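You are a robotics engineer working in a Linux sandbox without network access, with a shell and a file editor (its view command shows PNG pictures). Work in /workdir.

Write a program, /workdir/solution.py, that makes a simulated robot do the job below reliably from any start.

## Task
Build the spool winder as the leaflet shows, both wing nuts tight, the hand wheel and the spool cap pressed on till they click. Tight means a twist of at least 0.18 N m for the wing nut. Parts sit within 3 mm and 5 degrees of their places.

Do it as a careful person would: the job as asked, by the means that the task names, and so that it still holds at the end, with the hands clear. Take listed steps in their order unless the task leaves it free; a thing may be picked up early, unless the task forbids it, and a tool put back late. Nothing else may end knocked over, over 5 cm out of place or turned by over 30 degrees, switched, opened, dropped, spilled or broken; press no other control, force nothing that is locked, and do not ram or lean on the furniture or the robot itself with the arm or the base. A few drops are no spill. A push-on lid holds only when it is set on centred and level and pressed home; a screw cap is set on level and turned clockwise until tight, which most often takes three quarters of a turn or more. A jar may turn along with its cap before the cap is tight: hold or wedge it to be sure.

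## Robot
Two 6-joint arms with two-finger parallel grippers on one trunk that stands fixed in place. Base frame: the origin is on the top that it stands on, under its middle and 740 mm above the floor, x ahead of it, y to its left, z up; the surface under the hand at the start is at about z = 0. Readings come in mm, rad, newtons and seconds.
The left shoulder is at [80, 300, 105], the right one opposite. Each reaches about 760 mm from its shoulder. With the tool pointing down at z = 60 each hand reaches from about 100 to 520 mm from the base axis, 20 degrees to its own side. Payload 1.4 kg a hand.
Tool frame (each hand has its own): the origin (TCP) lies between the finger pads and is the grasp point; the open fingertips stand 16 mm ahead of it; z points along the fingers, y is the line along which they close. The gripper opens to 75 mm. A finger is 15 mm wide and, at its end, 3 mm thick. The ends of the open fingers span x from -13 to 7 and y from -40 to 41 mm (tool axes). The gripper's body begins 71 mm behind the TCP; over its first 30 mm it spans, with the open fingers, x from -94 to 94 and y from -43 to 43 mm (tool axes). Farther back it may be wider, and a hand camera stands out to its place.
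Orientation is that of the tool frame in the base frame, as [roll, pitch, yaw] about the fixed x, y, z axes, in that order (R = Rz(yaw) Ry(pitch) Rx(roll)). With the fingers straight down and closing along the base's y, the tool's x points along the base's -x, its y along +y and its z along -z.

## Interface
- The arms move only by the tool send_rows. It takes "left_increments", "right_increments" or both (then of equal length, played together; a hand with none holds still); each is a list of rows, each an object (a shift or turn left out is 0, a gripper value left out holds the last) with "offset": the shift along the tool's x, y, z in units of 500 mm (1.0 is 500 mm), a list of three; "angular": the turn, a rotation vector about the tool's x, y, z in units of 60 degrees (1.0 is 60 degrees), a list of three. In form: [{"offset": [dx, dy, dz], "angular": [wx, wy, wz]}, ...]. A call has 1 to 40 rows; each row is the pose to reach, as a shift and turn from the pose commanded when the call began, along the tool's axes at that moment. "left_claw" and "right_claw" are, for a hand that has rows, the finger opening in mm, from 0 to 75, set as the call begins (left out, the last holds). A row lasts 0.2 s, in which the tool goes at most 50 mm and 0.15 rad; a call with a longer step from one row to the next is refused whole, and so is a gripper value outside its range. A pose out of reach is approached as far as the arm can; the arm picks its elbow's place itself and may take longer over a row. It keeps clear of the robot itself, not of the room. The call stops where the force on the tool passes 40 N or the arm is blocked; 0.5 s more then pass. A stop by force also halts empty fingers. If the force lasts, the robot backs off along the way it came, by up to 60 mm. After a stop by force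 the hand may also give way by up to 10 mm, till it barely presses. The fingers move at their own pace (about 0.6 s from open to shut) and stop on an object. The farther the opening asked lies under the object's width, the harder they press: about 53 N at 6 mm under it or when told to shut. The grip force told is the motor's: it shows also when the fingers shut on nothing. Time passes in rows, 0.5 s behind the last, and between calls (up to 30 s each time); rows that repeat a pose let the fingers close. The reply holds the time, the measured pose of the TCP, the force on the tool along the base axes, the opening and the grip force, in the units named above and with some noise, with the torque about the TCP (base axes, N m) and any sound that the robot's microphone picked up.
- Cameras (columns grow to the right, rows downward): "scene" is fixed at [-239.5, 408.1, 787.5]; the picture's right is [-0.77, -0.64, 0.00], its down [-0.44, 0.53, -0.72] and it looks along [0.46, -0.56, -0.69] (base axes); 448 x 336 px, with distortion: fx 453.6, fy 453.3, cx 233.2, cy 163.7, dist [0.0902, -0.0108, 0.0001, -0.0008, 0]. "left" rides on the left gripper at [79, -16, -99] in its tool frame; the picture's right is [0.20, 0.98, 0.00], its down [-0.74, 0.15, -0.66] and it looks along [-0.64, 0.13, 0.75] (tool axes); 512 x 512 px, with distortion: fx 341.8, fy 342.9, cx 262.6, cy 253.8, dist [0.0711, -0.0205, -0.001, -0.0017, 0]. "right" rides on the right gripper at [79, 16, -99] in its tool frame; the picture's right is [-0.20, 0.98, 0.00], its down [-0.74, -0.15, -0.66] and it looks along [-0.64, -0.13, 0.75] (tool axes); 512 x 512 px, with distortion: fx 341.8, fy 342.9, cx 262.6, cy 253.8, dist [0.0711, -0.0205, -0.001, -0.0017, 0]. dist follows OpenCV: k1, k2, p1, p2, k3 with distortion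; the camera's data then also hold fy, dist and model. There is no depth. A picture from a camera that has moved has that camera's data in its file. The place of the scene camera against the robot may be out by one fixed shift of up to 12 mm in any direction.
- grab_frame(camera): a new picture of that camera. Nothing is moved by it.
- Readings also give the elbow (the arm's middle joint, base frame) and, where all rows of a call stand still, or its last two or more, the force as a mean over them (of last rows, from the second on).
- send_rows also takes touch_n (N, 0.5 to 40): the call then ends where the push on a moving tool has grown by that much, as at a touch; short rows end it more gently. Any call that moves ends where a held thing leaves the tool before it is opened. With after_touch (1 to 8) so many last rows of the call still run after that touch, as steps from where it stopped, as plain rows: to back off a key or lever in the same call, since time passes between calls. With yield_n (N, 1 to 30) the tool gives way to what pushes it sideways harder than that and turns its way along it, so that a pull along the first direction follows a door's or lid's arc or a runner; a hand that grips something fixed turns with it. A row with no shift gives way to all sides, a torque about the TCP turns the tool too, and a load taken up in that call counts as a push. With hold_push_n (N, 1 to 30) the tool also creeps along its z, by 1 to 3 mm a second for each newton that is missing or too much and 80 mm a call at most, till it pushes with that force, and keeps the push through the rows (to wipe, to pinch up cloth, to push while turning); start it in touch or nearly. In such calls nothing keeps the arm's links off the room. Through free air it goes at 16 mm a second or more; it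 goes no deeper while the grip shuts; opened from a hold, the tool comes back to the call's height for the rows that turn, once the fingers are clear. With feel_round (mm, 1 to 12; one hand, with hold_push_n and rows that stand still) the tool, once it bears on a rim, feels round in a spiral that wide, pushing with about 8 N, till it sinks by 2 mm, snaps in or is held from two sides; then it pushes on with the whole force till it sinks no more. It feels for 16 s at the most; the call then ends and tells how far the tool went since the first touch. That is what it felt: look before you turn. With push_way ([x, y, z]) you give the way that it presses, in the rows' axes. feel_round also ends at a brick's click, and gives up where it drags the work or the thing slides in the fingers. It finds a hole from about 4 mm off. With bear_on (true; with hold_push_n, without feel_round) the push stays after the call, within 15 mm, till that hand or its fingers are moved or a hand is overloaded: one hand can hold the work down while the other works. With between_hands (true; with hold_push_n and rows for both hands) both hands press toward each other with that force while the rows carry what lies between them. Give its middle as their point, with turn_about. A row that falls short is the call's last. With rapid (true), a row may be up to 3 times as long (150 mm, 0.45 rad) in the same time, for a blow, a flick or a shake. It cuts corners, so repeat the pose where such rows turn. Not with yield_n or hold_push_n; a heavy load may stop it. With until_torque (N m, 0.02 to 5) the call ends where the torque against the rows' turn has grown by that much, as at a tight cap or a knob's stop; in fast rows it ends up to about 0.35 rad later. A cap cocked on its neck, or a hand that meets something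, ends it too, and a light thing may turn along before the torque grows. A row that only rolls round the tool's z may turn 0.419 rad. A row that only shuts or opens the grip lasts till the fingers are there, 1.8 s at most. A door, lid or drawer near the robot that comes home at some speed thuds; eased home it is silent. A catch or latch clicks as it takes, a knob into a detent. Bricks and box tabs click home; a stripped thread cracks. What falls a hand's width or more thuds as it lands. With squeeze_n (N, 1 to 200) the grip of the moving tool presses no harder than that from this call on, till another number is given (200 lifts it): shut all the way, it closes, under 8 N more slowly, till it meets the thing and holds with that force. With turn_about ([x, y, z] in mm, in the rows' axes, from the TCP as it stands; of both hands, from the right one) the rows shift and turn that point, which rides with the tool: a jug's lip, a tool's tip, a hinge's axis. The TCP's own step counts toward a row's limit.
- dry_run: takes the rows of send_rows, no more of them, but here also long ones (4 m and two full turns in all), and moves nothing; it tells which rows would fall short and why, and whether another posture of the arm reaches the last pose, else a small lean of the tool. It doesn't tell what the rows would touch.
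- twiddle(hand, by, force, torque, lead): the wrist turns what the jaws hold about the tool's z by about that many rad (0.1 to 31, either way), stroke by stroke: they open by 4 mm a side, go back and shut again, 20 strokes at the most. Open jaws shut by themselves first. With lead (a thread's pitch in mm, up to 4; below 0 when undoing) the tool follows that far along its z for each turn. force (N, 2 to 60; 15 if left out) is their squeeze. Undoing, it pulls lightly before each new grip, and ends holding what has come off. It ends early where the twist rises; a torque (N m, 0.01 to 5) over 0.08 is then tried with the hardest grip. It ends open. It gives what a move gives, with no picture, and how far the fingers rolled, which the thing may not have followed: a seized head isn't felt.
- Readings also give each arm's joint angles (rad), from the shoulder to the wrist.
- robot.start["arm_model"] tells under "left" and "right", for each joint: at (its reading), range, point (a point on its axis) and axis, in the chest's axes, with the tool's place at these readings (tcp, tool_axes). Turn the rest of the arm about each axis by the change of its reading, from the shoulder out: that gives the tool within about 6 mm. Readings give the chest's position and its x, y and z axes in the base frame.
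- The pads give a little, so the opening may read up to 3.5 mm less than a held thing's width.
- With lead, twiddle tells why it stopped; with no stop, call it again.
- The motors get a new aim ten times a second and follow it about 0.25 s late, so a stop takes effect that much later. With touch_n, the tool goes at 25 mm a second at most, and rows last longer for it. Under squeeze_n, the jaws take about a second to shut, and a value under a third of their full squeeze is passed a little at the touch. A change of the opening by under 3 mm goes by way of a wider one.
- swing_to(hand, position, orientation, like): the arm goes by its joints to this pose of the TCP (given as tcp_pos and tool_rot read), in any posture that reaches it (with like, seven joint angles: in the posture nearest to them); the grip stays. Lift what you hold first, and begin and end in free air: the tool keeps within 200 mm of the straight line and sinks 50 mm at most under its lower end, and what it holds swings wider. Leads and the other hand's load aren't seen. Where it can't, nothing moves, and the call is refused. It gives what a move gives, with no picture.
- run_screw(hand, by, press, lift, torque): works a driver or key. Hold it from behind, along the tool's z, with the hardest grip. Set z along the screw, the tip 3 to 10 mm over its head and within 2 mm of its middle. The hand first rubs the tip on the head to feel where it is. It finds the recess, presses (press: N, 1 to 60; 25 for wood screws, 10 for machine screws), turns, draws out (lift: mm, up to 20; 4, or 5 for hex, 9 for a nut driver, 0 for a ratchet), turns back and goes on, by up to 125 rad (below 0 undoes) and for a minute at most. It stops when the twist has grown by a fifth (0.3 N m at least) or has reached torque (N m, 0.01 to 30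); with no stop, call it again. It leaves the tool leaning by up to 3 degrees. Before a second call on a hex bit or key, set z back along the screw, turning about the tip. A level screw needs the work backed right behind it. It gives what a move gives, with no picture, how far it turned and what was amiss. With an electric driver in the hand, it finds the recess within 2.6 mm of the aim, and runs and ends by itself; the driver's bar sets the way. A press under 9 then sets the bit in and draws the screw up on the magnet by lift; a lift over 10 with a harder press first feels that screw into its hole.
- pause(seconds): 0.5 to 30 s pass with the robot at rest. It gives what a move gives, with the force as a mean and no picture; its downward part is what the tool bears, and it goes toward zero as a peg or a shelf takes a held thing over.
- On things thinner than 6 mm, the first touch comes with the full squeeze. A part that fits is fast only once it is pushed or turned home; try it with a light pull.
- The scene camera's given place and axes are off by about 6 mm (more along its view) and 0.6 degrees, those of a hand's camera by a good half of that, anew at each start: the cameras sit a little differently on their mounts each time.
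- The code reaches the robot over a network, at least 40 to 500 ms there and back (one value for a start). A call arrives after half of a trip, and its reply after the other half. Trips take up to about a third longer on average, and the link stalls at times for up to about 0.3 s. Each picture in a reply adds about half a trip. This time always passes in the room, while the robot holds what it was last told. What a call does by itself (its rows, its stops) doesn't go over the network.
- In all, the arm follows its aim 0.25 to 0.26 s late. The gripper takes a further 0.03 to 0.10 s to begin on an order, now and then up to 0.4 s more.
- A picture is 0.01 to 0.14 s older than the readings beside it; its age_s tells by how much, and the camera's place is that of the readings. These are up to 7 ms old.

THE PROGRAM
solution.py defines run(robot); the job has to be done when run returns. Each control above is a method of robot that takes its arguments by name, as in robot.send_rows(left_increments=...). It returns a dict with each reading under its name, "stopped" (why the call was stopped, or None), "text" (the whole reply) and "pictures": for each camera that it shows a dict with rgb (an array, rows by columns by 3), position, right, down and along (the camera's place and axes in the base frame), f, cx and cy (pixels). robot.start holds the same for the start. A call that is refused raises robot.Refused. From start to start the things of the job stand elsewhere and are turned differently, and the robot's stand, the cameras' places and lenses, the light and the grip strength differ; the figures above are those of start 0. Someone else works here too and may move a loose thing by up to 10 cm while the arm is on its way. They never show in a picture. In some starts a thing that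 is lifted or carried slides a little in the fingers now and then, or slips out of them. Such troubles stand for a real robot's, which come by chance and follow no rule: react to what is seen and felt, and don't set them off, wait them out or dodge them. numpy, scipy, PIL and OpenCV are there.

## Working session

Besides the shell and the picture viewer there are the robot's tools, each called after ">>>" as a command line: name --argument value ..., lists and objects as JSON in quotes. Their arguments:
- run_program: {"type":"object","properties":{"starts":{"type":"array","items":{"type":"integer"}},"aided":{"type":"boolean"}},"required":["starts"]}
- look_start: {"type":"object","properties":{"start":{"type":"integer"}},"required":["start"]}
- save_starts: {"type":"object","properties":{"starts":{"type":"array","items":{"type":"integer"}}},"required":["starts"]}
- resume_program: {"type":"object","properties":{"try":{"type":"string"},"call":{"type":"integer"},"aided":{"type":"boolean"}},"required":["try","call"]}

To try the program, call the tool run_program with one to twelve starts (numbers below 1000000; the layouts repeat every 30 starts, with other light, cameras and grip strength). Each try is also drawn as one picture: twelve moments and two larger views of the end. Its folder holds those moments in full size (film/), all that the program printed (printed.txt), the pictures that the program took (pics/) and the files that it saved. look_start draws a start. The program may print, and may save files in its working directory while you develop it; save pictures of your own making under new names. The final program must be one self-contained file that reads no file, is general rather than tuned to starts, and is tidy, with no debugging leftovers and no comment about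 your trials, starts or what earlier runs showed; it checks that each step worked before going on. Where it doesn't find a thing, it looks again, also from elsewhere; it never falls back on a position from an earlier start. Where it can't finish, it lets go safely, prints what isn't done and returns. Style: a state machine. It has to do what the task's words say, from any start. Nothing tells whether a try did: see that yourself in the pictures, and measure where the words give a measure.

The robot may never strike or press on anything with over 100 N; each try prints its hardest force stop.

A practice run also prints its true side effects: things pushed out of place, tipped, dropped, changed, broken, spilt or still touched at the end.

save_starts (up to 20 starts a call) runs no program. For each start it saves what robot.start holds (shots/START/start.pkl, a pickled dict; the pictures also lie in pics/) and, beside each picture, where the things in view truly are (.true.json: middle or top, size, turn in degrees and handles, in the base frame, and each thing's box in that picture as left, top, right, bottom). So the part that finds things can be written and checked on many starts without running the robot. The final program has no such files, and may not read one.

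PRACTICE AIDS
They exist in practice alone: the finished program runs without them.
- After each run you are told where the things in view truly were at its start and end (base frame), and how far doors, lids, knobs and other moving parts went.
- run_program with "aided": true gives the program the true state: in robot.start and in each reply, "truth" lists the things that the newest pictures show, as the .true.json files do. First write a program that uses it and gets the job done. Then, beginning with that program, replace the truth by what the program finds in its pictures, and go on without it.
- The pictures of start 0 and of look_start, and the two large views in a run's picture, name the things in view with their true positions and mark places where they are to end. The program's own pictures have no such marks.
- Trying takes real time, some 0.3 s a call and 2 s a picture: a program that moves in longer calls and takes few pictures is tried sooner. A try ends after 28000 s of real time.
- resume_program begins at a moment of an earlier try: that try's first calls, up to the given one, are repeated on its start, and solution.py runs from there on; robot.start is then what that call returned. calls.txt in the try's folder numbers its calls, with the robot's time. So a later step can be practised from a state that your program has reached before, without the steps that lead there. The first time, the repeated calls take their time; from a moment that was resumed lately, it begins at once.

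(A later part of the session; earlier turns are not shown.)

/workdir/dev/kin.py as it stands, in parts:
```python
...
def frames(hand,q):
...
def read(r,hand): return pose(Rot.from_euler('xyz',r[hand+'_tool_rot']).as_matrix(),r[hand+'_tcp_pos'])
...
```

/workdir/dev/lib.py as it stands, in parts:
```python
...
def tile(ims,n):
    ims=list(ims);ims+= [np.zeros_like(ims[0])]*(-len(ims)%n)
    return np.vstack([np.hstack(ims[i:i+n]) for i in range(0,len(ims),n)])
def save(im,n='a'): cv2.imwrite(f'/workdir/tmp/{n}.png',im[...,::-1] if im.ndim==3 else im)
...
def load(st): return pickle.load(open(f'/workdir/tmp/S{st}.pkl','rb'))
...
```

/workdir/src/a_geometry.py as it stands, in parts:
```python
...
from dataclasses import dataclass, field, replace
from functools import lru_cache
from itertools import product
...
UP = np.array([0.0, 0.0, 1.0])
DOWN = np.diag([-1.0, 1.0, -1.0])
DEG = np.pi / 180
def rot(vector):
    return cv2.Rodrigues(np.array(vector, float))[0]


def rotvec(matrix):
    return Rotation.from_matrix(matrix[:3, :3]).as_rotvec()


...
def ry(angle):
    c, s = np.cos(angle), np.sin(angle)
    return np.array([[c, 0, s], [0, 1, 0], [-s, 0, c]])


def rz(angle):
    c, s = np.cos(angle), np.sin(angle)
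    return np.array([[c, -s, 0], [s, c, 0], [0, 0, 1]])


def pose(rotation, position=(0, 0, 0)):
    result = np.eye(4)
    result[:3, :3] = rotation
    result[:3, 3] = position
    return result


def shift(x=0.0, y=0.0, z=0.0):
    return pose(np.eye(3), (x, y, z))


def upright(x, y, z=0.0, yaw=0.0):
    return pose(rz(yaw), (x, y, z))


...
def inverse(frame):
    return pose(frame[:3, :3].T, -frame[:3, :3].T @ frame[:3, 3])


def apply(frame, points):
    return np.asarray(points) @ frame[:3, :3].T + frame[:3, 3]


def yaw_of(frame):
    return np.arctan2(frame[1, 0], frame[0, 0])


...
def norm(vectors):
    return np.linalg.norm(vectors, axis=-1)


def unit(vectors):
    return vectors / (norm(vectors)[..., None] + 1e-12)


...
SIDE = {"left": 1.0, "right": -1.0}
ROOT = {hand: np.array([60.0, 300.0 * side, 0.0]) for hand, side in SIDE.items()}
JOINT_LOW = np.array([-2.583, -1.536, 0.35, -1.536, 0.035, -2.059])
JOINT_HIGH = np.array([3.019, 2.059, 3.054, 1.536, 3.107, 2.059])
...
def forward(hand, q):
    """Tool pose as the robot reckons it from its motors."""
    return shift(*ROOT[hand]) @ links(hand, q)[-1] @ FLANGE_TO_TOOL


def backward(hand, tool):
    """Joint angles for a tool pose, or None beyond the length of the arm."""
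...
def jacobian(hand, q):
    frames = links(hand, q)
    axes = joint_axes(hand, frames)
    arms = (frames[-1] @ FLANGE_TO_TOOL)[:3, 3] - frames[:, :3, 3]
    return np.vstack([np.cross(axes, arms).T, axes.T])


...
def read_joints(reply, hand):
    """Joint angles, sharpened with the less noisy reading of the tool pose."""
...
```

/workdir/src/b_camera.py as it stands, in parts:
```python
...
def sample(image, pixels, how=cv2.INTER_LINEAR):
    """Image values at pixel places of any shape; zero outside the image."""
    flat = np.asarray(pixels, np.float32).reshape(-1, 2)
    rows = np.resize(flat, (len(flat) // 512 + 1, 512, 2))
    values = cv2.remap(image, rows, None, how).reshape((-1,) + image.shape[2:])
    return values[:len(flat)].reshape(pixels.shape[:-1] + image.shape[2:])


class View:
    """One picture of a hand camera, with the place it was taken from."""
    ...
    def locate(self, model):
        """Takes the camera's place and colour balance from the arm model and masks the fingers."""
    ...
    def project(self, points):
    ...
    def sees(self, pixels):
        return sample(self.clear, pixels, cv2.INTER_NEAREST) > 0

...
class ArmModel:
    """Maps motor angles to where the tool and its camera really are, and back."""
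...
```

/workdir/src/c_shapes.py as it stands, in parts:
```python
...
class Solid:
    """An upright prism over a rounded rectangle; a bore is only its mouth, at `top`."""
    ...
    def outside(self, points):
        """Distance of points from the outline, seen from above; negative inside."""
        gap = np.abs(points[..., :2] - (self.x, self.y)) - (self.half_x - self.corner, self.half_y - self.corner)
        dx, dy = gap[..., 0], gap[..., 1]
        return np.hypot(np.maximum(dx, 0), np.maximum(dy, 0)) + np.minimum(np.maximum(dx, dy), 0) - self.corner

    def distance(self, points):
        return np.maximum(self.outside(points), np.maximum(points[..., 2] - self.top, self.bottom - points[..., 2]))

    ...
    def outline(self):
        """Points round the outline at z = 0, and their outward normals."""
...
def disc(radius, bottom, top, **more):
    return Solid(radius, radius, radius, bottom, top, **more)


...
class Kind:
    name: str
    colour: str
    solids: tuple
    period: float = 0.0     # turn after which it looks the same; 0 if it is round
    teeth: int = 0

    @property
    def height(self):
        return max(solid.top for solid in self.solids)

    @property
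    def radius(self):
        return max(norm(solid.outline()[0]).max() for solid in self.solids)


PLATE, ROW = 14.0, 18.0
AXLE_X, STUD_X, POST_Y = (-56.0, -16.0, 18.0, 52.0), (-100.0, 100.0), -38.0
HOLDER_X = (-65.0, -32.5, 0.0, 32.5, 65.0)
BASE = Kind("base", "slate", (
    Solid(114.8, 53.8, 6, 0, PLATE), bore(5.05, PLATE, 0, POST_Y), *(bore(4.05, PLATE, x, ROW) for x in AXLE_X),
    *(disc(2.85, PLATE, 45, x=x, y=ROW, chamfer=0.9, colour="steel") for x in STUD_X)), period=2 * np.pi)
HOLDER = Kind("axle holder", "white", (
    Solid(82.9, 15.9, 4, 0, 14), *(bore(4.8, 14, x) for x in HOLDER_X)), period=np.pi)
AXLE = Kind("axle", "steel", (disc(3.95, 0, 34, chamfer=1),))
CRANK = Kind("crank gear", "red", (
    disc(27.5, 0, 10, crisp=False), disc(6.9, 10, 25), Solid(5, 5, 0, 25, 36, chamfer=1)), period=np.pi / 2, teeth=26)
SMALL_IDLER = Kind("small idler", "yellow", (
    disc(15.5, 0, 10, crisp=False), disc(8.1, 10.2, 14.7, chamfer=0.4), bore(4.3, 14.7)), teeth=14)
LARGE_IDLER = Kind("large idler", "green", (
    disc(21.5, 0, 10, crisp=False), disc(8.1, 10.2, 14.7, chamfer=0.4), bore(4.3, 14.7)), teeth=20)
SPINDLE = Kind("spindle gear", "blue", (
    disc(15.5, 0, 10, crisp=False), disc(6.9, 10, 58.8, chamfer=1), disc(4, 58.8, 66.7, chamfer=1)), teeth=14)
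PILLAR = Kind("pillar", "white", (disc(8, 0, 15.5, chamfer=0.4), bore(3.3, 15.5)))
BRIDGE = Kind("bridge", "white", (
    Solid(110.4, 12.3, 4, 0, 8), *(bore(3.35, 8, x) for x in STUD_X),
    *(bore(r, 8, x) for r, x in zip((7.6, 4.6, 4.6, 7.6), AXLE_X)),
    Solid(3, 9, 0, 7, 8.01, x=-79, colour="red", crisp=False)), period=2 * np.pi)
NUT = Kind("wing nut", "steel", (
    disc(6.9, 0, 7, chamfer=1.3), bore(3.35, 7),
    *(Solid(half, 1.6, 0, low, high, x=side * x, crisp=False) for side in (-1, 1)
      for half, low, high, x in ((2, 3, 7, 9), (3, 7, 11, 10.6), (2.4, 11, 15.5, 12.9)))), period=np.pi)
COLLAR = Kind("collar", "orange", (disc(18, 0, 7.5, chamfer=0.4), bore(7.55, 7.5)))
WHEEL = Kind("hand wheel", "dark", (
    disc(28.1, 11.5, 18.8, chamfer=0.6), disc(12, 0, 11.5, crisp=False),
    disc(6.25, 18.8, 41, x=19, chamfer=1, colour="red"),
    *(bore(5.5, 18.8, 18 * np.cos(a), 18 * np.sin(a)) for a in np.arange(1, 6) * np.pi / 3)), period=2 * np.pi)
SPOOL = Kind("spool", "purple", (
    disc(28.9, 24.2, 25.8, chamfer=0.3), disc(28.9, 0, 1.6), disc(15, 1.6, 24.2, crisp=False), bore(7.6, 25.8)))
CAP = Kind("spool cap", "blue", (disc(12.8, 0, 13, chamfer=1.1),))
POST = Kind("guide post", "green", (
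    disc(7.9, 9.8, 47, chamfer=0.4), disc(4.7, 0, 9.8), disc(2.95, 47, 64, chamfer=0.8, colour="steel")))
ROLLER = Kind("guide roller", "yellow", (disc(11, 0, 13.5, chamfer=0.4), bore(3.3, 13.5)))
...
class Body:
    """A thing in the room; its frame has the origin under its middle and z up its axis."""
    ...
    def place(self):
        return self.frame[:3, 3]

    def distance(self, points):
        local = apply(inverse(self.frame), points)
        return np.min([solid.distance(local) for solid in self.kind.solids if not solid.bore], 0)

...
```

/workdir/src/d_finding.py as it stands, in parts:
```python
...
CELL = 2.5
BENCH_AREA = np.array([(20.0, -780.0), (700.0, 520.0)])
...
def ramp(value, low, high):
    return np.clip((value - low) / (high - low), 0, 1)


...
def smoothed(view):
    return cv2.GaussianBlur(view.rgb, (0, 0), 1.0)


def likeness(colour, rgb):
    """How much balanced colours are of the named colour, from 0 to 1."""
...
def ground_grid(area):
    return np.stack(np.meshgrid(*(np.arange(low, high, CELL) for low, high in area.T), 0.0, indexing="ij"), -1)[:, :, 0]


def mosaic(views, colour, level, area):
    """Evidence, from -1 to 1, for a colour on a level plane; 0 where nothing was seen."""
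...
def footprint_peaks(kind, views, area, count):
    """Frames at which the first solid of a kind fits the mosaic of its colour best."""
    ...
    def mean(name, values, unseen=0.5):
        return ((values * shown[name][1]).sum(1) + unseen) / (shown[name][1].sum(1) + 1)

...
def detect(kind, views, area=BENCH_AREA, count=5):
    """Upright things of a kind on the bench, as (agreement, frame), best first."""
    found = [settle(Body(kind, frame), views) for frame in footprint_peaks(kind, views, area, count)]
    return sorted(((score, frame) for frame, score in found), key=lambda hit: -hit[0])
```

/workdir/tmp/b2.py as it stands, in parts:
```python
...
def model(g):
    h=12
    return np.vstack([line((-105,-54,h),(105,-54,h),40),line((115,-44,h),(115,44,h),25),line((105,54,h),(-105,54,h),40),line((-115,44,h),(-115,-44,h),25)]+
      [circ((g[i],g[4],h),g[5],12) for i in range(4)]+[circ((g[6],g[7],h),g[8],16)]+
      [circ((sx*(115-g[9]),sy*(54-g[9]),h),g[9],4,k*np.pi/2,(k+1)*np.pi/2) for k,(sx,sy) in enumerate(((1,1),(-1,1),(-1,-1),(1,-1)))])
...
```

```bash
cd /workdir && cat runs/012*/out.txt | grep -v '^left\|^right_'
```

```text
above t 2.3 cmd [ 329.96 -399.99   30.01] is [ 331.88 -400.14   34.98] dq [  1. -16.  -3.   1.  -0.   4.] [0.5, 0.3, 1.9] [0.04, 0.02, -0.01] None
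press t 3.1 cmd [ 329.96 -399.99   22.01] is [ 331.93 -400.24   27.07] dq [  0. -14.  -6.   4.  -0.   4.] [-0.2, 0.3, 0.8] [0.02, 0.01, -0.03] None
press t 4.0 cmd [ 329.96 -399.99   18.01] is [ 332.52 -400.31   22.89] dq [  1. -11.  -9.   5.  -1.   4.] [0.0, -0.4, 1.0] [0.01, 0.04, -0.02] None
press t 4.8 cmd [ 329.96 -399.99   15.01] is [ 332.09 -399.71   19.6 ] dq [  2. -13.  -5.   3.  -1.   6.] [0.1, 0.1, 0.8] [0.02, -0.03, 0.01] None
press t 5.7 cmd [ 329.96 -399.99   12.01] is [ 332.95 -400.3    16.28] dq [  1. -10.  -8.   2.  -0.   5.] [-0.4, 0.4, 1.2] [0.01, 0.0, -0.01] None
press t 6.5 cmd [ 329.96 -399.99    9.01] is [ 332.83 -400.72   16.11] dq [ -0. -14. -14.  13.  -0.   4.] [1.5, 0.7, 5.2] [0.05, 0.06, -0.05] None
press t 7.3 cmd [ 329.96 -399.99    6.01] is [ 332.83 -400.62   16.01] dq [ -0. -20. -19.  22.  -1.   4.] [2.2, 0.9, 6.4] [0.07, 0.08, -0.01] None
press t 8.2 cmd [ 329.96 -399.99    3.01] is [ 332.86 -400.62   15.8 ] dq [  0. -25. -25.  32.  -0.   4.] [2.8, 0.5, 9.8] [0.09, 0.05, 0.0] None
press t 9.1 cmd [ 329.96 -399.99    0.  ] is [ 332.87 -400.62   15.51] dq [  0. -29. -31.  43.  -0.   4.] [2.9, 0.4, 11.8] [0.07, 0.09, -0.02] None
press t 9.9 cmd [ 329.96 -399.99   -4.  ] is [ 332.74 -400.8    15.28] dq [ -1. -38. -36.  55.  -0.   4.] [2.2, 0.0, 14.0] [0.16, 0.05, 0.01] None
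press t 10.8 cmd [ 329.96 -399.99   -8.  ] is [ 332.83 -400.62   15.12] dq [  0. -45. -44.  70.  -0.   4.] [1.7, -0.6, 15.3] [0.16, 0.07, 0.0] None
side t 11.9 cmd [ 333.96 -399.99   -8.  ] is [ 333.23 -399.61   15.12] dq [ -0. -58. -26.  64.  -1.   2.] [-0.9, 0.3, 13.5] [0.12, 0.04, -0.04] None
side t 12.7 cmd [ 325.96 -399.99   -8.  ] is [ 332.39 -400.56   15.52] dq [  4. -49. -43.  56.  -0.   8.] [2.3, 1.8, 15.7] [0.16, 0.11, -0.04] None
side t 13.6 cmd [ 329.96 -395.99   -8.  ] is [ 332.78 -398.91   15.28] dq [ -6. -57. -31.  53.   1.  -4.] [-0.4, -0.6, 14.1] [0.14, 0.05, -0.03] None
side t 14.5 cmd [ 329.96 -403.99   -8.  ] is [ 332.34 -400.89   15.17] dq [ 10. -63. -21.  51.  -1.  14.] [-0.2, 2.4, 14.5] [0.07, 0.06, -0.03] None
side t 15.3 cmd [ 329.96 -399.99   -8.  ] is [ 332.46 -400.56   15.17] dq [ -0. -59. -27.  52.  -0.   3.] [-0.6, 0.8, 14.2] [0.08, 0.04, 0.0] None
up t 16.2 cmd [ 329.96 -399.99    6.01] is [ 332.26 -399.91   15.99] dq [  2. -37.   0.   4.  -1.   4.] [-1.9, 0.7, 4.4] [-0.01, 0.03, 0.01] None
up t 17.0 cmd [ 329.96 -399.99   12.01] is [ 329.75 -398.83   16.42] dq [  2. -24.  10.  -4.  -1.   4.] [-1.6, 0.0, 0.1] [-0.01, -0.02, -0.01] None
up t 17.9 cmd [ 329.96 -399.99   16.01] is [ 328.31 -398.66   18.11] dq [  2. -19.  14.  -5.  -1.   4.] [-1.7, 0.5, 0.1] [0.01, -0.05, 0.0] None
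up t 18.7 cmd [ 329.96 -399.99   20.01] is [ 327.16 -398.7    19.61] dq [  1. -13.  18.  -8.  -0.   4.] [-1.1, 0.7, 0.0] [-0.03, 0.03, -0.01] None
up t 19.6 cmd [ 329.96 -399.99   30.01] is [ 325.34 -398.05   24.95] dq [  1.   1.  23. -11.  -0.   4.] [-1.6, 1.0, -1.5] [-0.01, -0.02, -0.01] None
touch t 21.9 cmd [ 329.96 -399.99    0.  ] is [ 331.16 -398.9    16.59] dq [  4. -30. -33.  55.   0.   4.] [-0.6, -0.1, -0.8] [-0.02, 0.0, -0.01] stopped in row 8 (right hand): the force on the tool changed by as much as was asked; the commanded pose now lies on the row's line, as far along as the tool got
t: 21.9
hold t 22.8 cmd [ 329.96 -399.99    0.  ] is [ 330.34 -399.07   16.49] dq [  2. -31. -32.  57.  -1.   4.] [-0.6, 0.4, 0.2] [0.01, -0.01, 0.0] None
dith t 26.7 cmd [ 329.74 -399.89   30.02] is [ 330.06 -399.46   45.27] dq [  1. -15. -44.  62.  -0.   1.] [0.4, -0.1, 0.7] [0.01, 0.0, 0.0] None
push t 31.4 cmd [ 329.96 -399.99   20.01] is [ 330.27 -400.59   15.72] dq [ -2.  -3.  20. -29.  -0.   0.] [1.0, -0.5, 8.5] [0.07, 0.06, 0.0] None
t: 31.4
hold t 32.3 cmd [ 329.96 -399.99   20.01] is [ 330.27 -400.59   15.72] dq [ -2.  -3.  20. -29.  -0.   0.] [1.6, -0.3, 8.9] [0.03, 0.09, -0.05] None
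dith t 36.2 cmd [ 329.74 -399.89   50.02] is [ 327.46 -400.55   31.49] dq [ -4.  18.  54. -68.  -1.  -6.] [0.8, -0.3, 0.3] [-0.01, 0.02, 0.0] None
above t 39.7 cmd [ 299.96 -459.97   30.  ] is [ 302.18 -461.75   35.84] dq [  6. -11. -13.   7.  11.   8.] [0.4, -0.8, 1.5] [0.02, 0.06, 0.02] None
press t 40.6 cmd [ 299.96 -459.97   22.  ] is [ 300.95 -461.75   26.17] dq [ 3. -9. -7.  4. 11.  6.] [-0.9, 1.0, 1.6] [0.03, 0.06, -0.02] None
press t 41.5 cmd [ 299.96 -459.97   18.  ] is [ 301.09 -461.87   22.78] dq [  3. -11.  -8.   5.  11.   6.] [0.0, 0.8, 0.3] [0.04, 0.04, -0.03] None
press t 42.3 cmd [ 299.96 -459.97   15.  ] is [ 301.16 -462.04   20.38] dq [  3. -12. -10.   8.  11.   6.] [-0.4, 0.5, 1.0] [-0.02, -0.01, 0.01] None
press t 43.2 cmd [ 299.96 -459.97   12.  ] is [ 301.02 -461.6    17.41] dq [  4. -14.  -7.   7.  10.   7.] [0.6, 0.4, 2.9] [0.01, 0.09, -0.02] None
press t 44.1 cmd [ 299.96 -459.97    9.  ] is [ 301.03 -461.69   17.3 ] dq [  3. -18. -15.  19.  10.   6.] [0.7, 0.4, 5.5] [-0.01, 0.07, -0.03] None
press t 44.9 cmd [ 299.96 -459.97    6.  ] is [ 301.1  -461.68   16.99] dq [  3. -24. -21.  29.  10.   6.] [0.8, 0.1, 9.8] [0.04, 0.12, 0.02] None
press t 45.7 cmd [ 299.96 -459.97    3.  ] is [ 301.1  -461.67   16.9 ] dq [  3. -29. -27.  41.  10.   6.] [-0.6, 0.4, 11.4] [0.07, 0.14, 0.02] None
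press t 46.6 cmd [ 299.96 -459.97   -0.  ] is [ 300.78 -461.94   16.76] dq [  2. -35. -33.  53.  11.   6.] [0.2, 0.5, 13.9] [0.06, 0.12, 0.02] None
press t 47.5 cmd [ 299.96 -459.97   -4.  ] is [ 300.77 -462.     16.53] dq [  2. -42. -41.  67.  10.   6.] [-1.2, 0.4, 18.5] [0.06, 0.13, 0.05] None
press t 48.3 cmd [ 299.96 -459.97   -8.  ] is [ 300.76 -462.09   16.34] dq [  2. -51. -48.  82.  10.   6.] [-0.8, 1.4, 19.0] [0.06, 0.19, 0.05] None
side t 49.4 cmd [ 303.96 -459.97   -8.  ] is [ 301.73 -460.81   16.09] dq [ -1. -60. -35.  79.  10.   7.] [-4.0, 1.0, 16.7] [0.1, 0.16, 0.05] None
side t 50.2 cmd [ 295.96 -459.97   -8.  ] is [ 300.57 -462.18   16.46] dq [  6. -50. -50.  69.   4.  18.] [-0.4, 1.5, 18.3] [0.07, 0.21, -0.02] None
side t 51.1 cmd [ 299.96 -455.97   -8.  ] is [ 301.56 -460.55   16.36] dq [ -8. -52. -47.  73.   4.   5.] [-3.6, 0.2, 18.4] [0.13, 0.1, 0.05] None
side t 51.9 cmd [ 299.96 -463.97   -8.  ] is [ 300.51 -462.57   16.28] dq [  5. -64. -31.  68.   1.  24.] [-2.0, 3.1, 18.9] [0.11, 0.13, -0.01] None
side t 52.8 cmd [ 299.96 -459.97   -8.  ] is [ 301.18 -461.13   16.44] dq [ -1. -56. -42.  74.   0.  14.] [-3.4, 0.7, 18.5] [0.12, 0.15, 0.05] None
up t 53.6 cmd [ 299.96 -459.97    6.  ] is [ 301.17 -460.73   16.89] dq [  1. -31. -11.  19.   1.  15.] [-1.6, 1.0, 8.5] [0.05, 0.09, 0.0] None
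up t 54.5 cmd [ 299.96 -459.97   12.  ] is [ 300.96 -460.83   17.34] dq [  0. -21.   1.  -2.   1.  11.] [-1.6, 1.1, 2.2] [0.02, 0.01, -0.01] None
up t 55.3 cmd [ 299.96 -459.97   16.  ] is [ 298.83 -459.78   17.54] dq [ -1. -15.  10.  -7.   1.   8.] [-1.4, 0.5, -0.3] [0.0, -0.03, -0.04] None
up t 56.2 cmd [ 299.96 -459.97   20.  ] is [ 299.41 -459.93   19.88] dq [ -1.  -7.   9. -10.   0.   8.] [-1.1, 0.6, 0.1] [0.01, -0.01, -0.01] None
up t 57.0 cmd [ 299.96 -459.97   30.  ] is [ 297.74 -458.31   25.16] dq [  1.   6.  14. -11.   1.   8.] [0.2, 0.5, -1.8] [-0.03, -0.06, -0.03] None
touch t 59.3 cmd [ 299.96 -459.97   -0.  ] is [ 301.1  -461.6    17.65] dq [ -2. -34. -38.  58.   0.   6.] [1.5, 0.0, 1.5] [-0.02, 0.03, 0.02] stopped in row 8 (right hand): the force on the tool changed by as much as was asked; the commanded pose now lies on the row's line, as far along as the tool got
t: 59.3
hold t 60.1 cmd [ 299.96 -459.97   -0.  ] is [ 301.   -461.32   17.67] dq [ -2. -34. -38.  60.   0.   3.] [-0.4, 0.8, -0.6] [0.02, -0.03, 0.01] None
dith t 64.0 cmd [ 299.7  -459.88   30.01] is [ 298.35 -459.74   46.14] dq [ -1. -21. -44.  69.   3.   3.] [0.2, -0.1, -0.3] [-0.01, 0.01, 0.03] None
push t 68.8 cmd [ 299.96 -459.97   20.  ] is [ 303.44 -459.77   16.82] dq [ 12.  -0.  14. -35.   7.  17.] [-1.9, -1.3, 10.4] [0.04, 0.07, 0.0] None
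t: 68.8
hold t 69.7 cmd [ 299.96 -459.97   20.  ] is [ 303.44 -459.77   16.82] dq [ 12.  -0.  14. -35.   7.  17.] [-0.9, -1.5, 10.0] [0.05, 0.06, 0.02] None
dith t 73.5 cmd [ 299.71 -459.89   50.  ] is [ 302.79 -453.76   33.87] dq [ 24.  19.  46. -67.   1.  24.] [-0.6, 0.4, -0.1] [0.01, 0.0, 0.04] None
```

```bash
cd /workdir && cat > tmp/h2.py <<'E'
import sys; sys.path.insert(0,'dev')
from lib import *
L=[l for l in pickle.load(open('runs/012_start0/log.pkl','rb')) if l['kind']!='pic' and l.get('tag') in('press','side','up')]
Q=np.array([read_joints(l['r'],'right') for l in L]);E=Q-np.array([backward('right',l['cmd']) for l in L])
T=np.array([jacobian('right',q).T@np.r_[np.array(l['r']['right_force'])/1000,l['r']['right_torque']] for q,l in zip(Q,L)])
print((E*T).sum(0)/(E*E).sum(0),(T*T).sum(0)/(E*T).sum(0))
LEAF=Kind('leaflet','steel',(Solid(210,10,0,0,6),))
ims=[]
for st in (0,4,6,9,3,10):
    V,M,T=load(st);m=mosaic(V,'bench',0,BENCH_AREA);im=cv2.cvtColor(((m+1)*127).astype('u1'),8)
    for f in footprint_peaks(LEAF,V,np.array([(400,-780),(700,520.)]),3):
        print(st,f[:2,3],round(yaw_of(f)/DEG),end='; ');u=((apply(f,LEAF.solids[0].outline()[0])[:,:2]-BENCH_AREA[0])/CELL)[:,::-1];cv2.polylines(im,[u.astype('i4')],True,(255,0,0))
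    print([(t['centre'],t['size']) for t in T if 'leaf' in t['name']]);ims.append(im[::-1,::-1])
save(tile(ims,3))
E
python3 tmp/h2.py
```

```text
[57.33 74.85 80.16  7.51 -2.29  7.18] [ 119.38   83.26   84.65   14.5  -211.33    9.85]
0 [ 520. -135.] 87; 0 [535.  372.5] 87; 0 [ 630.  -677.5] 177; []
4 [ 520. -265.] 93; 4 [520. 310.] 90; 4 [420.  -67.5] 90; []
6 [520.  312.5] 87; 6 [ 495.  -332.5] 87; 6 [510.   92.5] 87; [([606.0, -320.0, 133.0], [420.0, 193.0, 265.0])]
9 [ 507.5 -125. ] 90; 9 [ 695. -460.] 93; 9 [505.  332.5] 90; []
3 [ 510.  -217.5] 90; 3 [505. 410.] 90; 3 [ 697.5 -467.5] 165; []
10 [512.5 -22.5] 90; 10 [ 457.5 -755. ] 90; 10 [ 655.  -557.5] 0; []
```

View /workdir/tmp/a.png

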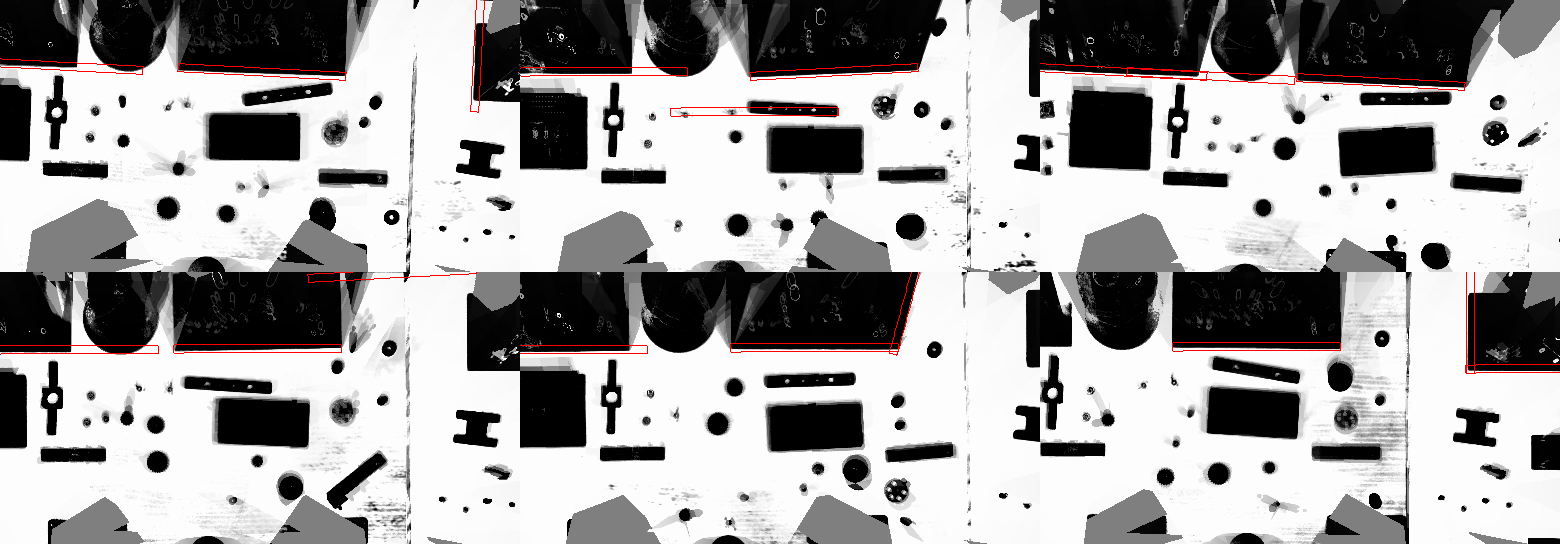

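```bash
cd /workdir && cat > src/e_arm.py <<'E'
# ---------------------------------------------------------------- moving an arm

STIFFNESS = np.array([80, 80, 80, 10, 10, 10]) * 1e3
FRICTION_LAG = np.array([5, 12, 10, 7, 8, 8]) * 1e-3
SHAKE = np.array([14, 24, -22, 22, 22, 22]) * 1e-3
WRIST = np.array([0, 0, 0, 1, 1, 1])


class Setback(Exception):
    """A step did not go as planned."""


def grip(yaw, tilt=0.0):
    """Tool axes with a level line between the fingers, leaning forward by the tilt."""
    return rz(yaw) @ ry(-tilt) @ DOWN


def around(hand, radius, bearing, z, tilt=0.0, yaw=0.0):
    """Tool pose about the foot of an arm; angles in degrees, positive towards the other arm."""
    bearing, yaw = -SIDE[hand] * bearing * DEG, -SIDE[hand] * yaw * DEG
    return pose(grip(bearing + yaw, tilt * DEG), ROOT[hand] + rz(bearing) @ (radius, 0, z))


class Arm:
    """One arm. Its joints stick, so it leads them when it moves and shakes them out when it stops."""

    def __init__(self, robot, hand):
        self.robot, self.hand, self.model = robot, hand, ArmModel(hand)
        self.take(robot.start)
        self.aim = self.q

    def take(self, reply):
        self.reply, self.q = reply, read_joints(reply, self.hand)

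    @property
    def tool(self):
        return self.model.tool(self.q)

    @property
    def opening(self):
        return self.reply[self.hand + "_gripper_width"]

    def margin(self, tool):
        q = self.model.joints(tool)
        return -1.0 if q is None else min((q - JOINT_LOW).min(), (JOINT_HIGH - q).min())

    def joints(self, tool):
        if self.margin(tool) < 0.02:
            raise Setback("a pose is out of reach")
        return self.model.joints(tool)

    def swing(self, q):
        """Goes to joint angles outright, which also settles any doubt about the present aim."""
        target = forward(self.hand, q)
        try:
            self.take(self.robot.swing_to(
                hand=self.hand, position=target[:3, 3].tolist(), like=np.insert(q, 2, 0).tolist(),
                orientation=Rotation.from_matrix(target[:3, :3]).as_euler("xyz").tolist()))
            self.aim = q
        except self.robot.Refused:
            self.play([q, q])

    def play(self, waypoints, opening=None):
        """Runs through joint angles, one row each unless a step is too long for that."""
        poses, last = [forward(self.hand, self.aim)], self.aim
        for q in np.clip(waypoints, JOINT_LOW + 0.01, JOINT_HIGH - 0.01):
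            speeds = np.array([jacobian(self.hand, at) @ (q - last) for at in np.linspace(last, q, 3)])
            count = int(max(norm(speeds[:, :3]).max() / 44, norm(speeds[:, 3:]).max() / 0.135)) + 1
            poses += [forward(self.hand, at) for at in np.linspace(last, q, count + 1)[1:]]
            last = q
        self.aim = last
        for first in range(1, len(poses), 40):
            steps = [inverse(poses[first - 1]) @ target for target in poses[first:first + 40]]
            order = {self.hand + "_increments": [
                {"offset": (step[:3, 3] / 500).tolist(), "angular": (rotvec(step) / (60 * DEG)).tolist()}
                for step in steps]}
            if opening is not None and first == 1:
                order[self.hand + "_claw"] = float(np.clip(opening, 0, FULLY_OPEN))
            self.take(self.robot.send_rows(**order))
            if self.reply["stopped"] or "out of reach" in self.reply["text"]:
                self.aim = self.q
                raise Setback(self.reply["stopped"] or "the arm fell short")

    def line(self, target, step=20.0, start=None):
        """Joint angles along a straight line, each led by the lag that friction will take back."""
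        start = self.tool if start is None else start
        way, turn = target[:3, 3] - start[:3, 3], rotvec(target[:3, :3] @ start[:3, :3].T)
        count = int(max(norm(way) / step, norm(turn) / 0.12)) + 1
        path = np.array([self.joints(pose(rot(turn * t) @ start[:3, :3], start[:3, 3] + way * t))
                         for t in np.linspace(0, 1, count + 1)])
        return list(path[1:] + FRICTION_LAG * np.clip(np.diff(path, axis=0) * count / 0.006, -1, 1))

    def shake(self, q, which=1, rows=10):
        """A dying shake, after which the joints rest at their aim and not beside it."""
        return [q + which * SHAKE * size * (-1) ** i for i, size in enumerate(np.linspace(1, 0.2, rows))] + [q]

    def go(self, target, step=20.0, opening=None):
        self.play(self.line(target, step) + self.shake(self.joints(target)), opening)

    def bearing_down(self, q, force):
        """The aim with which the arm, held up at these joint angles, presses straight down."""
        return q - force * jacobian(self.hand, q)[2] / STIFFNESS

    def look(self):
        picture = self.robot.grab_frame(camera=self.hand)["pictures"][self.hand]
        return View(picture, self.hand, self.q, self.opening).locate(self.model)


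E
cat > src/f_room.py <<'E'
# ---------------------------------------------------------------- keeping clear of things

TRAVEL_LEVEL = 100.0
ROBOT_PARTS = [Body(Kind("mast", "", (disc(55, 0, 700),)), np.eye(4)),
               *(Body(Kind("arm foot", "", (disc(52, 0, 150), Solid(45, 105, 0, 0, 22, x=-10))), shift(*root))
                 for root in ROOT.values())]


@lru_cache(maxsize=None)
def hand_points(opening):
    """Points on the skin of the fingers, and of the palm and camera, in the tool frame."""
    fingers = [(x, side * (opening / 2 + y), z)
               for z, thick in ((16, 3), (8, 4.5), (0, 6), (-8, 7.5), (-16, 9), (-28, 15), (-45, 22), (-62, 30))
               for x in np.linspace(6.5, max(0.92 * z - 21, -62), 7 if z < 8 else 3)
               for y in (0, thick) for side in (1, -1)]
    palm = [(x, y, z) for y in np.linspace(-44, 44, 7)
            for x, z in [(x, -71) for x in range(-94, 30, 15)] + [(50, -90), (75, -90), (95, -85), (110, -102),
                                                                  (-94, -101), (-80, -166), (-80, -240)]]
    return np.array(fingers), np.array(palm, float)


class Room:
    """What is known to stand on the bench: modelled bodies, and a height map of everything else."""

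    def __init__(self, views, bodies):
        self.bodies, self.grid = bodies, ground_grid(BENCH_AREA)
        evidence = mosaic(views, "bench", 0.0, BENCH_AREA)
        known = np.min([solid.outside(apply(inverse(body.frame), self.grid))
                        for body in bodies + ROBOT_PARTS for solid in body.kind.solids], 0) < 14
        self.bare = cv2.medianBlur(np.uint8((evidence > 0.05) | known), 7) > 0
        covered = cv2.medianBlur(np.uint8((evidence < -0.6) & ~known), 7) > 0
        heights = np.zeros(covered.shape, np.float32)
        heights[covered] = self.carve(self.grid[covered], views)
        # Where the bench is hidden up to its far edge, a leaflet leans over it.
        behind = np.cumprod(~self.bare[::-1], 0)[::-1] * np.maximum.accumulate(covered, 0)
        heights = np.maximum(heights, np.minimum(2 * CELL * np.cumsum(behind * covered, 0), 270))
        self.heights = cv2.dilate(np.float32(heights), np.ones((3, 7), np.uint8))

    @staticmethod
    def carve(cells, views):
        """How high each cell may be built up, since no picture shows the bench through it."""
        heights = np.full(len(cells), 8.0)
        for level in range(8, 72, 8):
            solid = np.flatnonzero(heights == level)
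            for view in views:
                pixels = view.project(cells[solid] + level * UP)
                seen = np.flatnonzero(view.sees(pixels))
                solid = np.delete(solid, seen[likeness("bench", sample(smoothed(view), pixels[seen]) * view.gain) > 0.9])
            heights[solid] += 8
        return heights

    def clearance(self, points, ignore=()):
        """Least distance of points from anything but the bare bench."""
        height = sample(self.heights, (points[:, 1::-1] - BENCH_AREA[0, ::-1]) / CELL, cv2.INTER_NEAREST)
        least = np.where(height > 0, 0.5 * (points[:, 2] - height), 50).min()
        for body in self.bodies + ROBOT_PARTS:
            if body not in ignore and norm(points[:, :2] - body.place[:2]).min() < body.kind.radius + 75:
                least = min(least, body.distance(points).min())
        return least

    def hand_clearance(self, tools, opening, ignore=()):
        """Room left round the hand at some tool poses; the palm is given a wider berth than the fingers."""
        return min(self.clearance(np.vstack([apply(tool, points) for tool in tools]), ignore) - berth
                   for points, berth in zip(hand_points(round(opening)), (0, 5)))

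    def others(self, *bodies):
        return [body for body in self.bodies if body not in bodies]

    def aloft(self, arm, tool, load):
        """A pose from which the arm can travel, as straight above the given one as it can reach."""
        points = np.vstack([*hand_points(round(FULLY_OPEN)), load])
        out = (tool[:3, 3] - ROOT[arm.hand]) * (1, 1, 0)
        ways = sorted(product((0, 15, 30, 60, 100), (0, 5, 10, 15, 22, 30, 40)), key=lambda way: way[0] + 0.7 * way[1])
        for pull, lean in ways:
            axes = rot(lean * DEG * np.cross(unit(out), UP)) @ tool[:3, :3]
            raised = pose(axes, tool[:3, 3] + pull * np.sign(300 - norm(out)) * unit(out))
            raised[2, 3] = max(TRAVEL_LEVEL - (points @ axes[2]).min(), tool[2, 3])
            if arm.margin(raised) > 0.08 and self.clearance(apply(raised, points)) > 4:
                return raised
        raise Setback("there is no room to raise the hand")

    def route(self, arm, target, load=np.zeros((0, 3))):
        """Joint angles that lead up, across and down to the target; `load` are points of a held part."""
        start, end = self.aloft(arm, arm.tool, load), self.aloft(arm, target, load)
        points = np.vstack([*hand_points(round(FULLY_OPEN)), load])
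        for radii in ((0, 900), (200, 400), (230, 330), (250, 260)):
            corners = [arm.joints(start)]
            for tool in (start, end):
                out = (tool[:3, 3] - ROOT[arm.hand]) * (1, 1, 0)
                drawn_in = shift(*(np.clip(norm(out), *radii) - norm(out)) * unit(out)) @ tool
                corners.append(arm.joints(drawn_in if arm.margin(drawn_in) > 0.05 else tool))
            corners.append(arm.joints(end))
            passed = np.vstack([apply(arm.model.tool(q), points) for a, b in zip(corners, corners[1:])
                                for q in np.linspace(a, b, int(8 * np.abs(b - a).max()) + 1)])
            if self.clearance(passed) > 3:
                return arm.line(start, 25) + corners[1:] * (radii[0] > 0) + corners[-1:] + arm.line(target, 30, end)
        raise Setback("there is no clear way across the bench")


E
cat > src/g_plan.py <<'E'
# ---------------------------------------------------------------- the leaflet, and how to hold each part

ANY_TURN = tuple(np.arange(-180, 180, 15) * DEG)
TILTS = tuple(np.array([10, 0, 18, 26, 33, 40, -12, -24]) * DEG)


@dataclass(frozen=True)
class Hold:
    """Where the fingers take a part: its width there, and the heights between which they touch it."""
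    width: float
    low: float
    high: float
    turns: tuple = ANY_TURN

    def tool(self, turn, tilt):
        """The tool in the frame of the part."""
        half = (self.high - self.low) / 2
        depth = 16 - (half - 5.5 * np.sin(abs(tilt))) / np.cos(tilt)
        return pose(grip(turn, tilt), (self.low + half) * UP) @ shift(z=-depth)

    @property
    def wide(self):
        return min(self.width + 18, FULLY_OPEN)

    @property
    def loose(self):
        return self.width + 9


HOLDS = {AXLE: Hold(8, 15, 33), CRANK: Hold(14, 12.5, 25), SMALL_IDLER: Hold(31, 2, 9), LARGE_IDLER: Hold(43, 2, 9),
         SPINDLE: Hold(14, 19, 39), PILLAR: Hold(16, 3, 15), BRIDGE: Hold(26, 1.5, 8, (0, np.pi)),
         NUT: Hold(14, 1.5, 7, (0, np.pi)), COLLAR: Hold(36, 1.5, 7.5), WHEEL: Hold(56, 7, 19),
         SPOOL: Hold(58, 16, 26), CAP: Hold(26, 3, 12), POST: Hold(16, 22, 42), ROLLER: Hold(22, 1.5, 13)}


@dataclass(frozen=True)
class Step:
    """One part and its seat on the base. Its underside first meets something at the level `mouth`."""
    kind: Kind
    x: float
    y: float
    z: float
    mouth: float
    push: float = 4.0
    turns: tuple = ANY_TURN


AXLE_TOP, STUD_TOP, BRIDGE_TOP = 38.0, 45.0, 37.5
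LEAFLET = (*(Step(AXLE, x, ROW, 4, PLATE) for x in AXLE_X),
           *(Step(kind, x, ROW, PLATE, AXLE_TOP) for kind, x in zip((CRANK, SMALL_IDLER, LARGE_IDLER, SPINDLE), AXLE_X)),
           *(Step(PILLAR, x, ROW, PLATE, STUD_TOP) for x in STUD_X),
           Step(BRIDGE, 0, ROW, 29.5, 80.7, turns=(0,)),
           *(Step(NUT, x, ROW, BRIDGE_TOP, STUD_TOP) for x in STUD_X),
           Step(COLLAR, AXLE_X[3], ROW, BRIDGE_TOP, 80.7),
           Step(WHEEL, AXLE_X[0], ROW, 39, 50, push=25, turns=tuple(np.arange(4) * np.pi / 2)),
           Step(SPOOL, AXLE_X[3], ROW, 45, 80.7),
           Step(CAP, AXLE_X[3], ROW, 72.8, 80.7, push=25),
           Step(POST, 0, POST_Y, 4.2, PLATE),
           Step(ROLLER, 0, POST_Y, 51.2, 68.2))


def posture_cost(room, arm, tool, opening, part, rise):
    """How awkward it is to come straight down to a tool pose; infinite if it cannot be done."""
    tools = [tool, shift(z=rise / 2) @ tool, shift(z=rise) @ tool]
    margin = min(arm.margin(tools[0]), arm.margin(tools[2]))
    if margin < 0.08:
        return np.inf
    clearance = room.hand_clearance(tools, opening, ignore=(part,))
    if clearance < 0.5:
        return np.inf
    return arm.model.joints(tool)[5] ** 2 / 2 + 4 * ramp(margin, 0.35, 0.08) + 4 * ramp(clearance, 6, 0.5)


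def best_move(room, arms, part, targets, rise):
    """The cheapest (cost, arm, tool in the part's frame, target) that takes a part to one of some frames."""
    hold, best = HOLDS[part.kind], (np.inf, None, None, None)
    for tilt, arm in product(TILTS, arms):
        known = {}
        leaning = ((tilt - TILTS[0]) / (14 * DEG)) ** 2
        if leaning > best[0]:
            continue
        for turn in hold.turns:
            tool = hold.tool(turn, tilt)
            taking = leaning + 0.5 * posture_cost(room, arm, part.frame @ tool, hold.wide, part, 40)
            for target in targets if taking < best[0] else ():
                key = tuple((target @ tool).round(3).ravel())
                if key not in known:
                    known[key] = posture_cost(room, arm, target @ tool, hold.loose, part, rise)
                if taking + known[key] < best[0]:
                    best = taking + known[key], arm, tool, target
    return best


E
python3 - <<'E'
s=open('/workdir/src/c_shapes.py').read()
s=s.replace("    @property\n    def height","    @cached_property\n    def height").replace("    @property\n    def radius","    @cached_property\n    def radius")
open('/workdir/src/c_shapes.py','w').write(s)
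s=open('/workdir/src/a_geometry.py').read()
s=s.replace("import lru_cache","import cached_property, lru_cache")
open('/workdir/src/a_geometry.py','w').write(s)
s=open('/workdir/src/d_finding.py').read()
s+='''def take_stock(views, wanted):
    """Bodies for a list of kinds, as far as the pictures show them; no spot is claimed twice."""
    hits = [(score, kind, frame) for kind in dict.fromkeys(wanted)
            for score, frame in detect(kind, views, count=5 * wanted.count(kind))]
    bodies = []
    for score, kind, frame in sorted(hits, key=lambda hit: -hit[0]):
        missing = wanted.count(kind) > sum(body.kind is kind for body in bodies)
        if missing and score > 0.35 and all(body.distance(frame[:3, 3] + 5 * UP) > 8 for body in bodies):
            bodies.append(Body(kind, frame))
    return bodies


def axles_in(holder, views):
    """An axle for each hole of the holder that does not show its dark mouth."""
    axles = []
    for x in HOLDER_X:
        rings = apply(holder.frame, [disc(radius, 0, 0, x=x).outline()[0] + 14 * UP for radius in (2.5, 3.8)])
        rings[1] = rings[1].mean(0) + 2.6 * (rings[1] - rings[1].mean(0))
        shades = [np.divide(*np.median(sample(smoothed(view), view.project(rings))[..., 1] + 1.0, 1))
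                  for view in views if view.sees(view.project(rings)).all()]
        axles.append((np.median(shades) if shades else 0.7, Body(AXLE, holder.frame @ shift(x, 0, 4))))
    return [axle for _, axle in sorted(axles, key=lambda entry: entry[0])[1:]]


'''
open('/workdir/src/d_finding.py','w').write(s)
E
cat > tmp/i1.py <<'E'
import sys; sys.path.insert(0,'dev')
from lib import *
class FA(Arm):
    def __init__(s,h,m): s.hand=h;s.model=m;s.q=m.joints(around(h,250,-50,150))
ims=[]
for st in map(int,sys.argv[1:]):
    V,M,T=load(st);t=time.process_time()
    B=take_stock(V,[BASE,HOLDER]+[s.kind for s in LEAFLET if s.kind is not AXLE]);B+=axles_in(next(b for b in B if b.kind is HOLDER),V);t1=time.process_time()
    room=Room(V,B);t2=time.process_time();arms=[FA(h,M[h]) for h in M];base=next(b for b in B if b.kind is BASE);done=[];o=''
    pickle.dump(room,open(f'tmp/R{st}.pkl','wb'))
    im=cv2.applyColorMap((np.sqrt(room.heights/270)*255).astype('u1'),cv2.COLORMAP_TURBO)[...,::-1].copy()
    for b in B: cv2.polylines(im,[((apply(b.frame,b.kind.solids[0].outline()[0])[:,:2]-BENCH_AREA[0])/CELL)[:,::-1].astype('i4')],True,(255,255,255))
    ims.append(im[::-1,::-1])
    for s in LEAFLET:
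        p=next(b for b in B if b.kind is s.kind and b not in done)
        c,a,tool,tg=best_move(room,arms,p,[base.frame@upright(s.x,s.y,s.z,w) for w in s.turns],s.mouth-s.z+15)
        if a:
            o+=f' {s.kind.name[:3]}:{a.hand[0]}{np.degrees(np.arcsin(-tool[2,0])):.0f}/{c:.1f}'
            try: room.route(a,p.frame@tool);a.q=a.joints(p.frame@tool);room.route(a,tg@tool);a.q=a.joints(tg@tool)
            except Setback as e: o+=f'[{e}]'
        else: o+=f' {s.kind.name}:NONE{p.place[:2].round()}'
        p.frame=base.frame@upright(s.x,s.y,s.z);done.append(p)
    print(st,'%.0f %.0f %.0f'%(t1-t,t2-t1,time.process_time()-t2),o)
save(tile(ims,3),'a'+sys.argv[1])
E
python3 tmp/i1.py 0 1 2 3 4 5 > tmp/o1 & python3 tmp/i1.py 6 7 8 9 10 11 > tmp/o2; wait; cat tmp/o1 tmp/o2
```

```text
0 17 2 8  axl:r10/1.3 axl:r10/1.3 axl:r10/1.3 axl:r10/1.3 cra:r10/0.0 sma:l26/4.6 lar:r10/3.1 spi:r10/0.0 pil:l18/2.8 pil:r10/2.3 bri:r10/3.8 win:l18/3.8 win:r18/3.8 col:r10/0.9 han:r10/0.0 spo:r-12/7.4 spo:r10/0.9 gui:r10/0.0 gui:r10/0.0
1 18 2 9  axl:r10/1.3 axl:r10/1.3 axl:r10/1.3 axl:r10/1.3 cra:l10/0.0 sma:l10/3.1 lar:l10/3.0 spi:r18/0.4 pil:l10/2.4 pil:r10/2.3 bri:l18/0.9 win:l10/3.6 win:r10/5.9 col:r18/0.5 han:r18/0.4 spo:r18/0.3 spo:r10/1.8 gui:r10/0.0 gui:r10/0.4
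2 17 2 8  axl:r10/1.3 axl:r10/1.3 axl:r10/1.3 axl:r10/1.3 cra:r10/0.0 sma:r10/3.6 lar:r10/3.5 spi:r10/0.0 pil:r10/2.9 pil:r26/3.8 bri:r-0/5.4 win:l26/6.5 win:r18/4.0 col:r18/2.1 han:r10/0.4 spo:r18/0.3 spo:r10/1.0 gui:r10/0.0 gui:r10/0.0
3 17 2 8  axl:r10/1.3 axl:r10/1.3 axl:r10/1.3 axl:r10/1.3 cra:r10/0.0 sma:r10/3.6 lar:r10/3.2 spi:r10/0.0 pil:r10/2.6 pil:r10/2.3 bri:r10/1.9 win:l18/3.9 wing nut:NONE[74. -8.] col:r18/1.2 han:r10/0.3 spo:r10/0.2 spo:r10/0.9 gui:r10/0.2 gui:r10/0.0
4 18 2 8  axl:r10/1.3 axl:r10/1.3 axl:r10/1.3 axl:r10/1.3 cra:r10/0.0 sma:r10/3.5 lar:r-0/4.6 spi:r10/0.1 pil:r10/2.4 pil:r10/2.3 bri:r10/1.9 win:l18/4.7 win:r18/4.0 col:r18/1.2 han:r10/0.1 spo:r10/0.2 spool cap:NONE[ 623. -526.] gui:r10/0.1 gui:r10/0.0
5 17 2 9  axl:r10/1.6 axl:r10/1.3 axl:r10/1.3 axl:r10/1.3 cra:l18/0.3 sma:r10/3.3 lar:r10/3.1 spi:l26/1.3 pil:l10/2.4 pil:r18/2.7 bridge:NONE[480. -52.] win:l-0/6.5 win:r10/3.4 col:l33/2.9 han:l18/0.5 spo:r18/0.3 spo:r18/1.3 gui:r10/0.0 gui:r10/0.2
6 17 2 8  axl:r10/1.3 axl:r10/1.3 axl:r10/1.3 axl:r10/1.3 cra:r10/0.0 sma:r10/3.7 lar:r10/3.3 spi:r10/0.0 pil:r10/2.8 pil:r10/2.3 bridge:NONE[ 449. -393.] win:r10/3.8 wing nut:NONE[  71. -208.] col:r18/0.8 han:r10/0.2 spo:r10/0.1 spool cap:NONE[  98. -360.] gui:r18/0.3 gui:r10/0.2
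7 17 2 11  axl:r10/1.3 axl:r10/1.3 axl:r10/1.4 axl:r10/1.5 cra:l40/5.1 sma:r10/3.4 lar:r10/3.2 spi:l18/0.3 pil:r10/2.3 pil:l18/2.9 bridge:NONE[352. -60.] win:l18/4.1 win:l18/4.3 col:r18/0.6 han:r10/0.0 spo:r18/1.4 spo:r10/1.2 gui:r10/0.2 gui:r10/0.0
8 18 2 9  axl:r10/1.3 axl:r10/1.3 axl:r10/1.3 axl:r10/1.3 cra:l10/0.4[there is no room to raise the hand] sma:l10/3.2 lar:l10/3.3 spi:r10/0.0 pil:l10/2.4 pil:r10/2.3 bri:r18/0.8 win:l10/3.4 win:l26/4.9 col:r10/0.5 han:r18/0.6 spo:r18/0.3 spo:r26/2.6 gui:r10/0.0 gui:r10/0.0
9 18 2 9  axle:NONE[ 142. -319.] axl:r10/2.3 axl:r10/1.4 axl:r10/1.4 cra:r10/0.2 sma:r10/3.3 lar:r18/3.5 spi:l33/2.7 pil:l10/2.3 pil:r10/2.3 bri:r-0/7.4 win:l10/3.5 win:r33/6.4 col:r10/0.7 han:r10/0.0 spo:r10/0.2 spo:r10/1.1 gui:r26/1.6 gui:r10/0.0
10 16 2 8  axl:r10/1.3 axl:r10/1.3 axl:r10/1.3 axl:r10/1.4 cra:r10/0.0 sma:r10/3.2 lar:l10/3.2 spi:l10/0.0 pil:l18/2.7 pil:l10/2.3 bri:r18/0.8 win:l18/4.0 win:l10/3.6 col:r18/0.4 han:r10/0.0 spo:r18/0.3 spool cap:NONE[ 132. -316.] gui:r10/0.0 gui:r18/0.3
11 17 2 9  axl:r10/1.3 axl:r10/1.3 axl:r10/1.3 axl:r10/1.3 cra:r10/0.1 sma:r10/3.5 lar:r10/3.2 spi:r10/0.0 pil:r10/2.4 pil:r18/2.7 bri:r10/2.5 win:r18/3.8 win:r-0/4.8 col:r18/1.3 han:r10/0.5 spo:r10/0.1 spo:r10/0.9 gui:r10/2.0 gui:r10/0.0
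```

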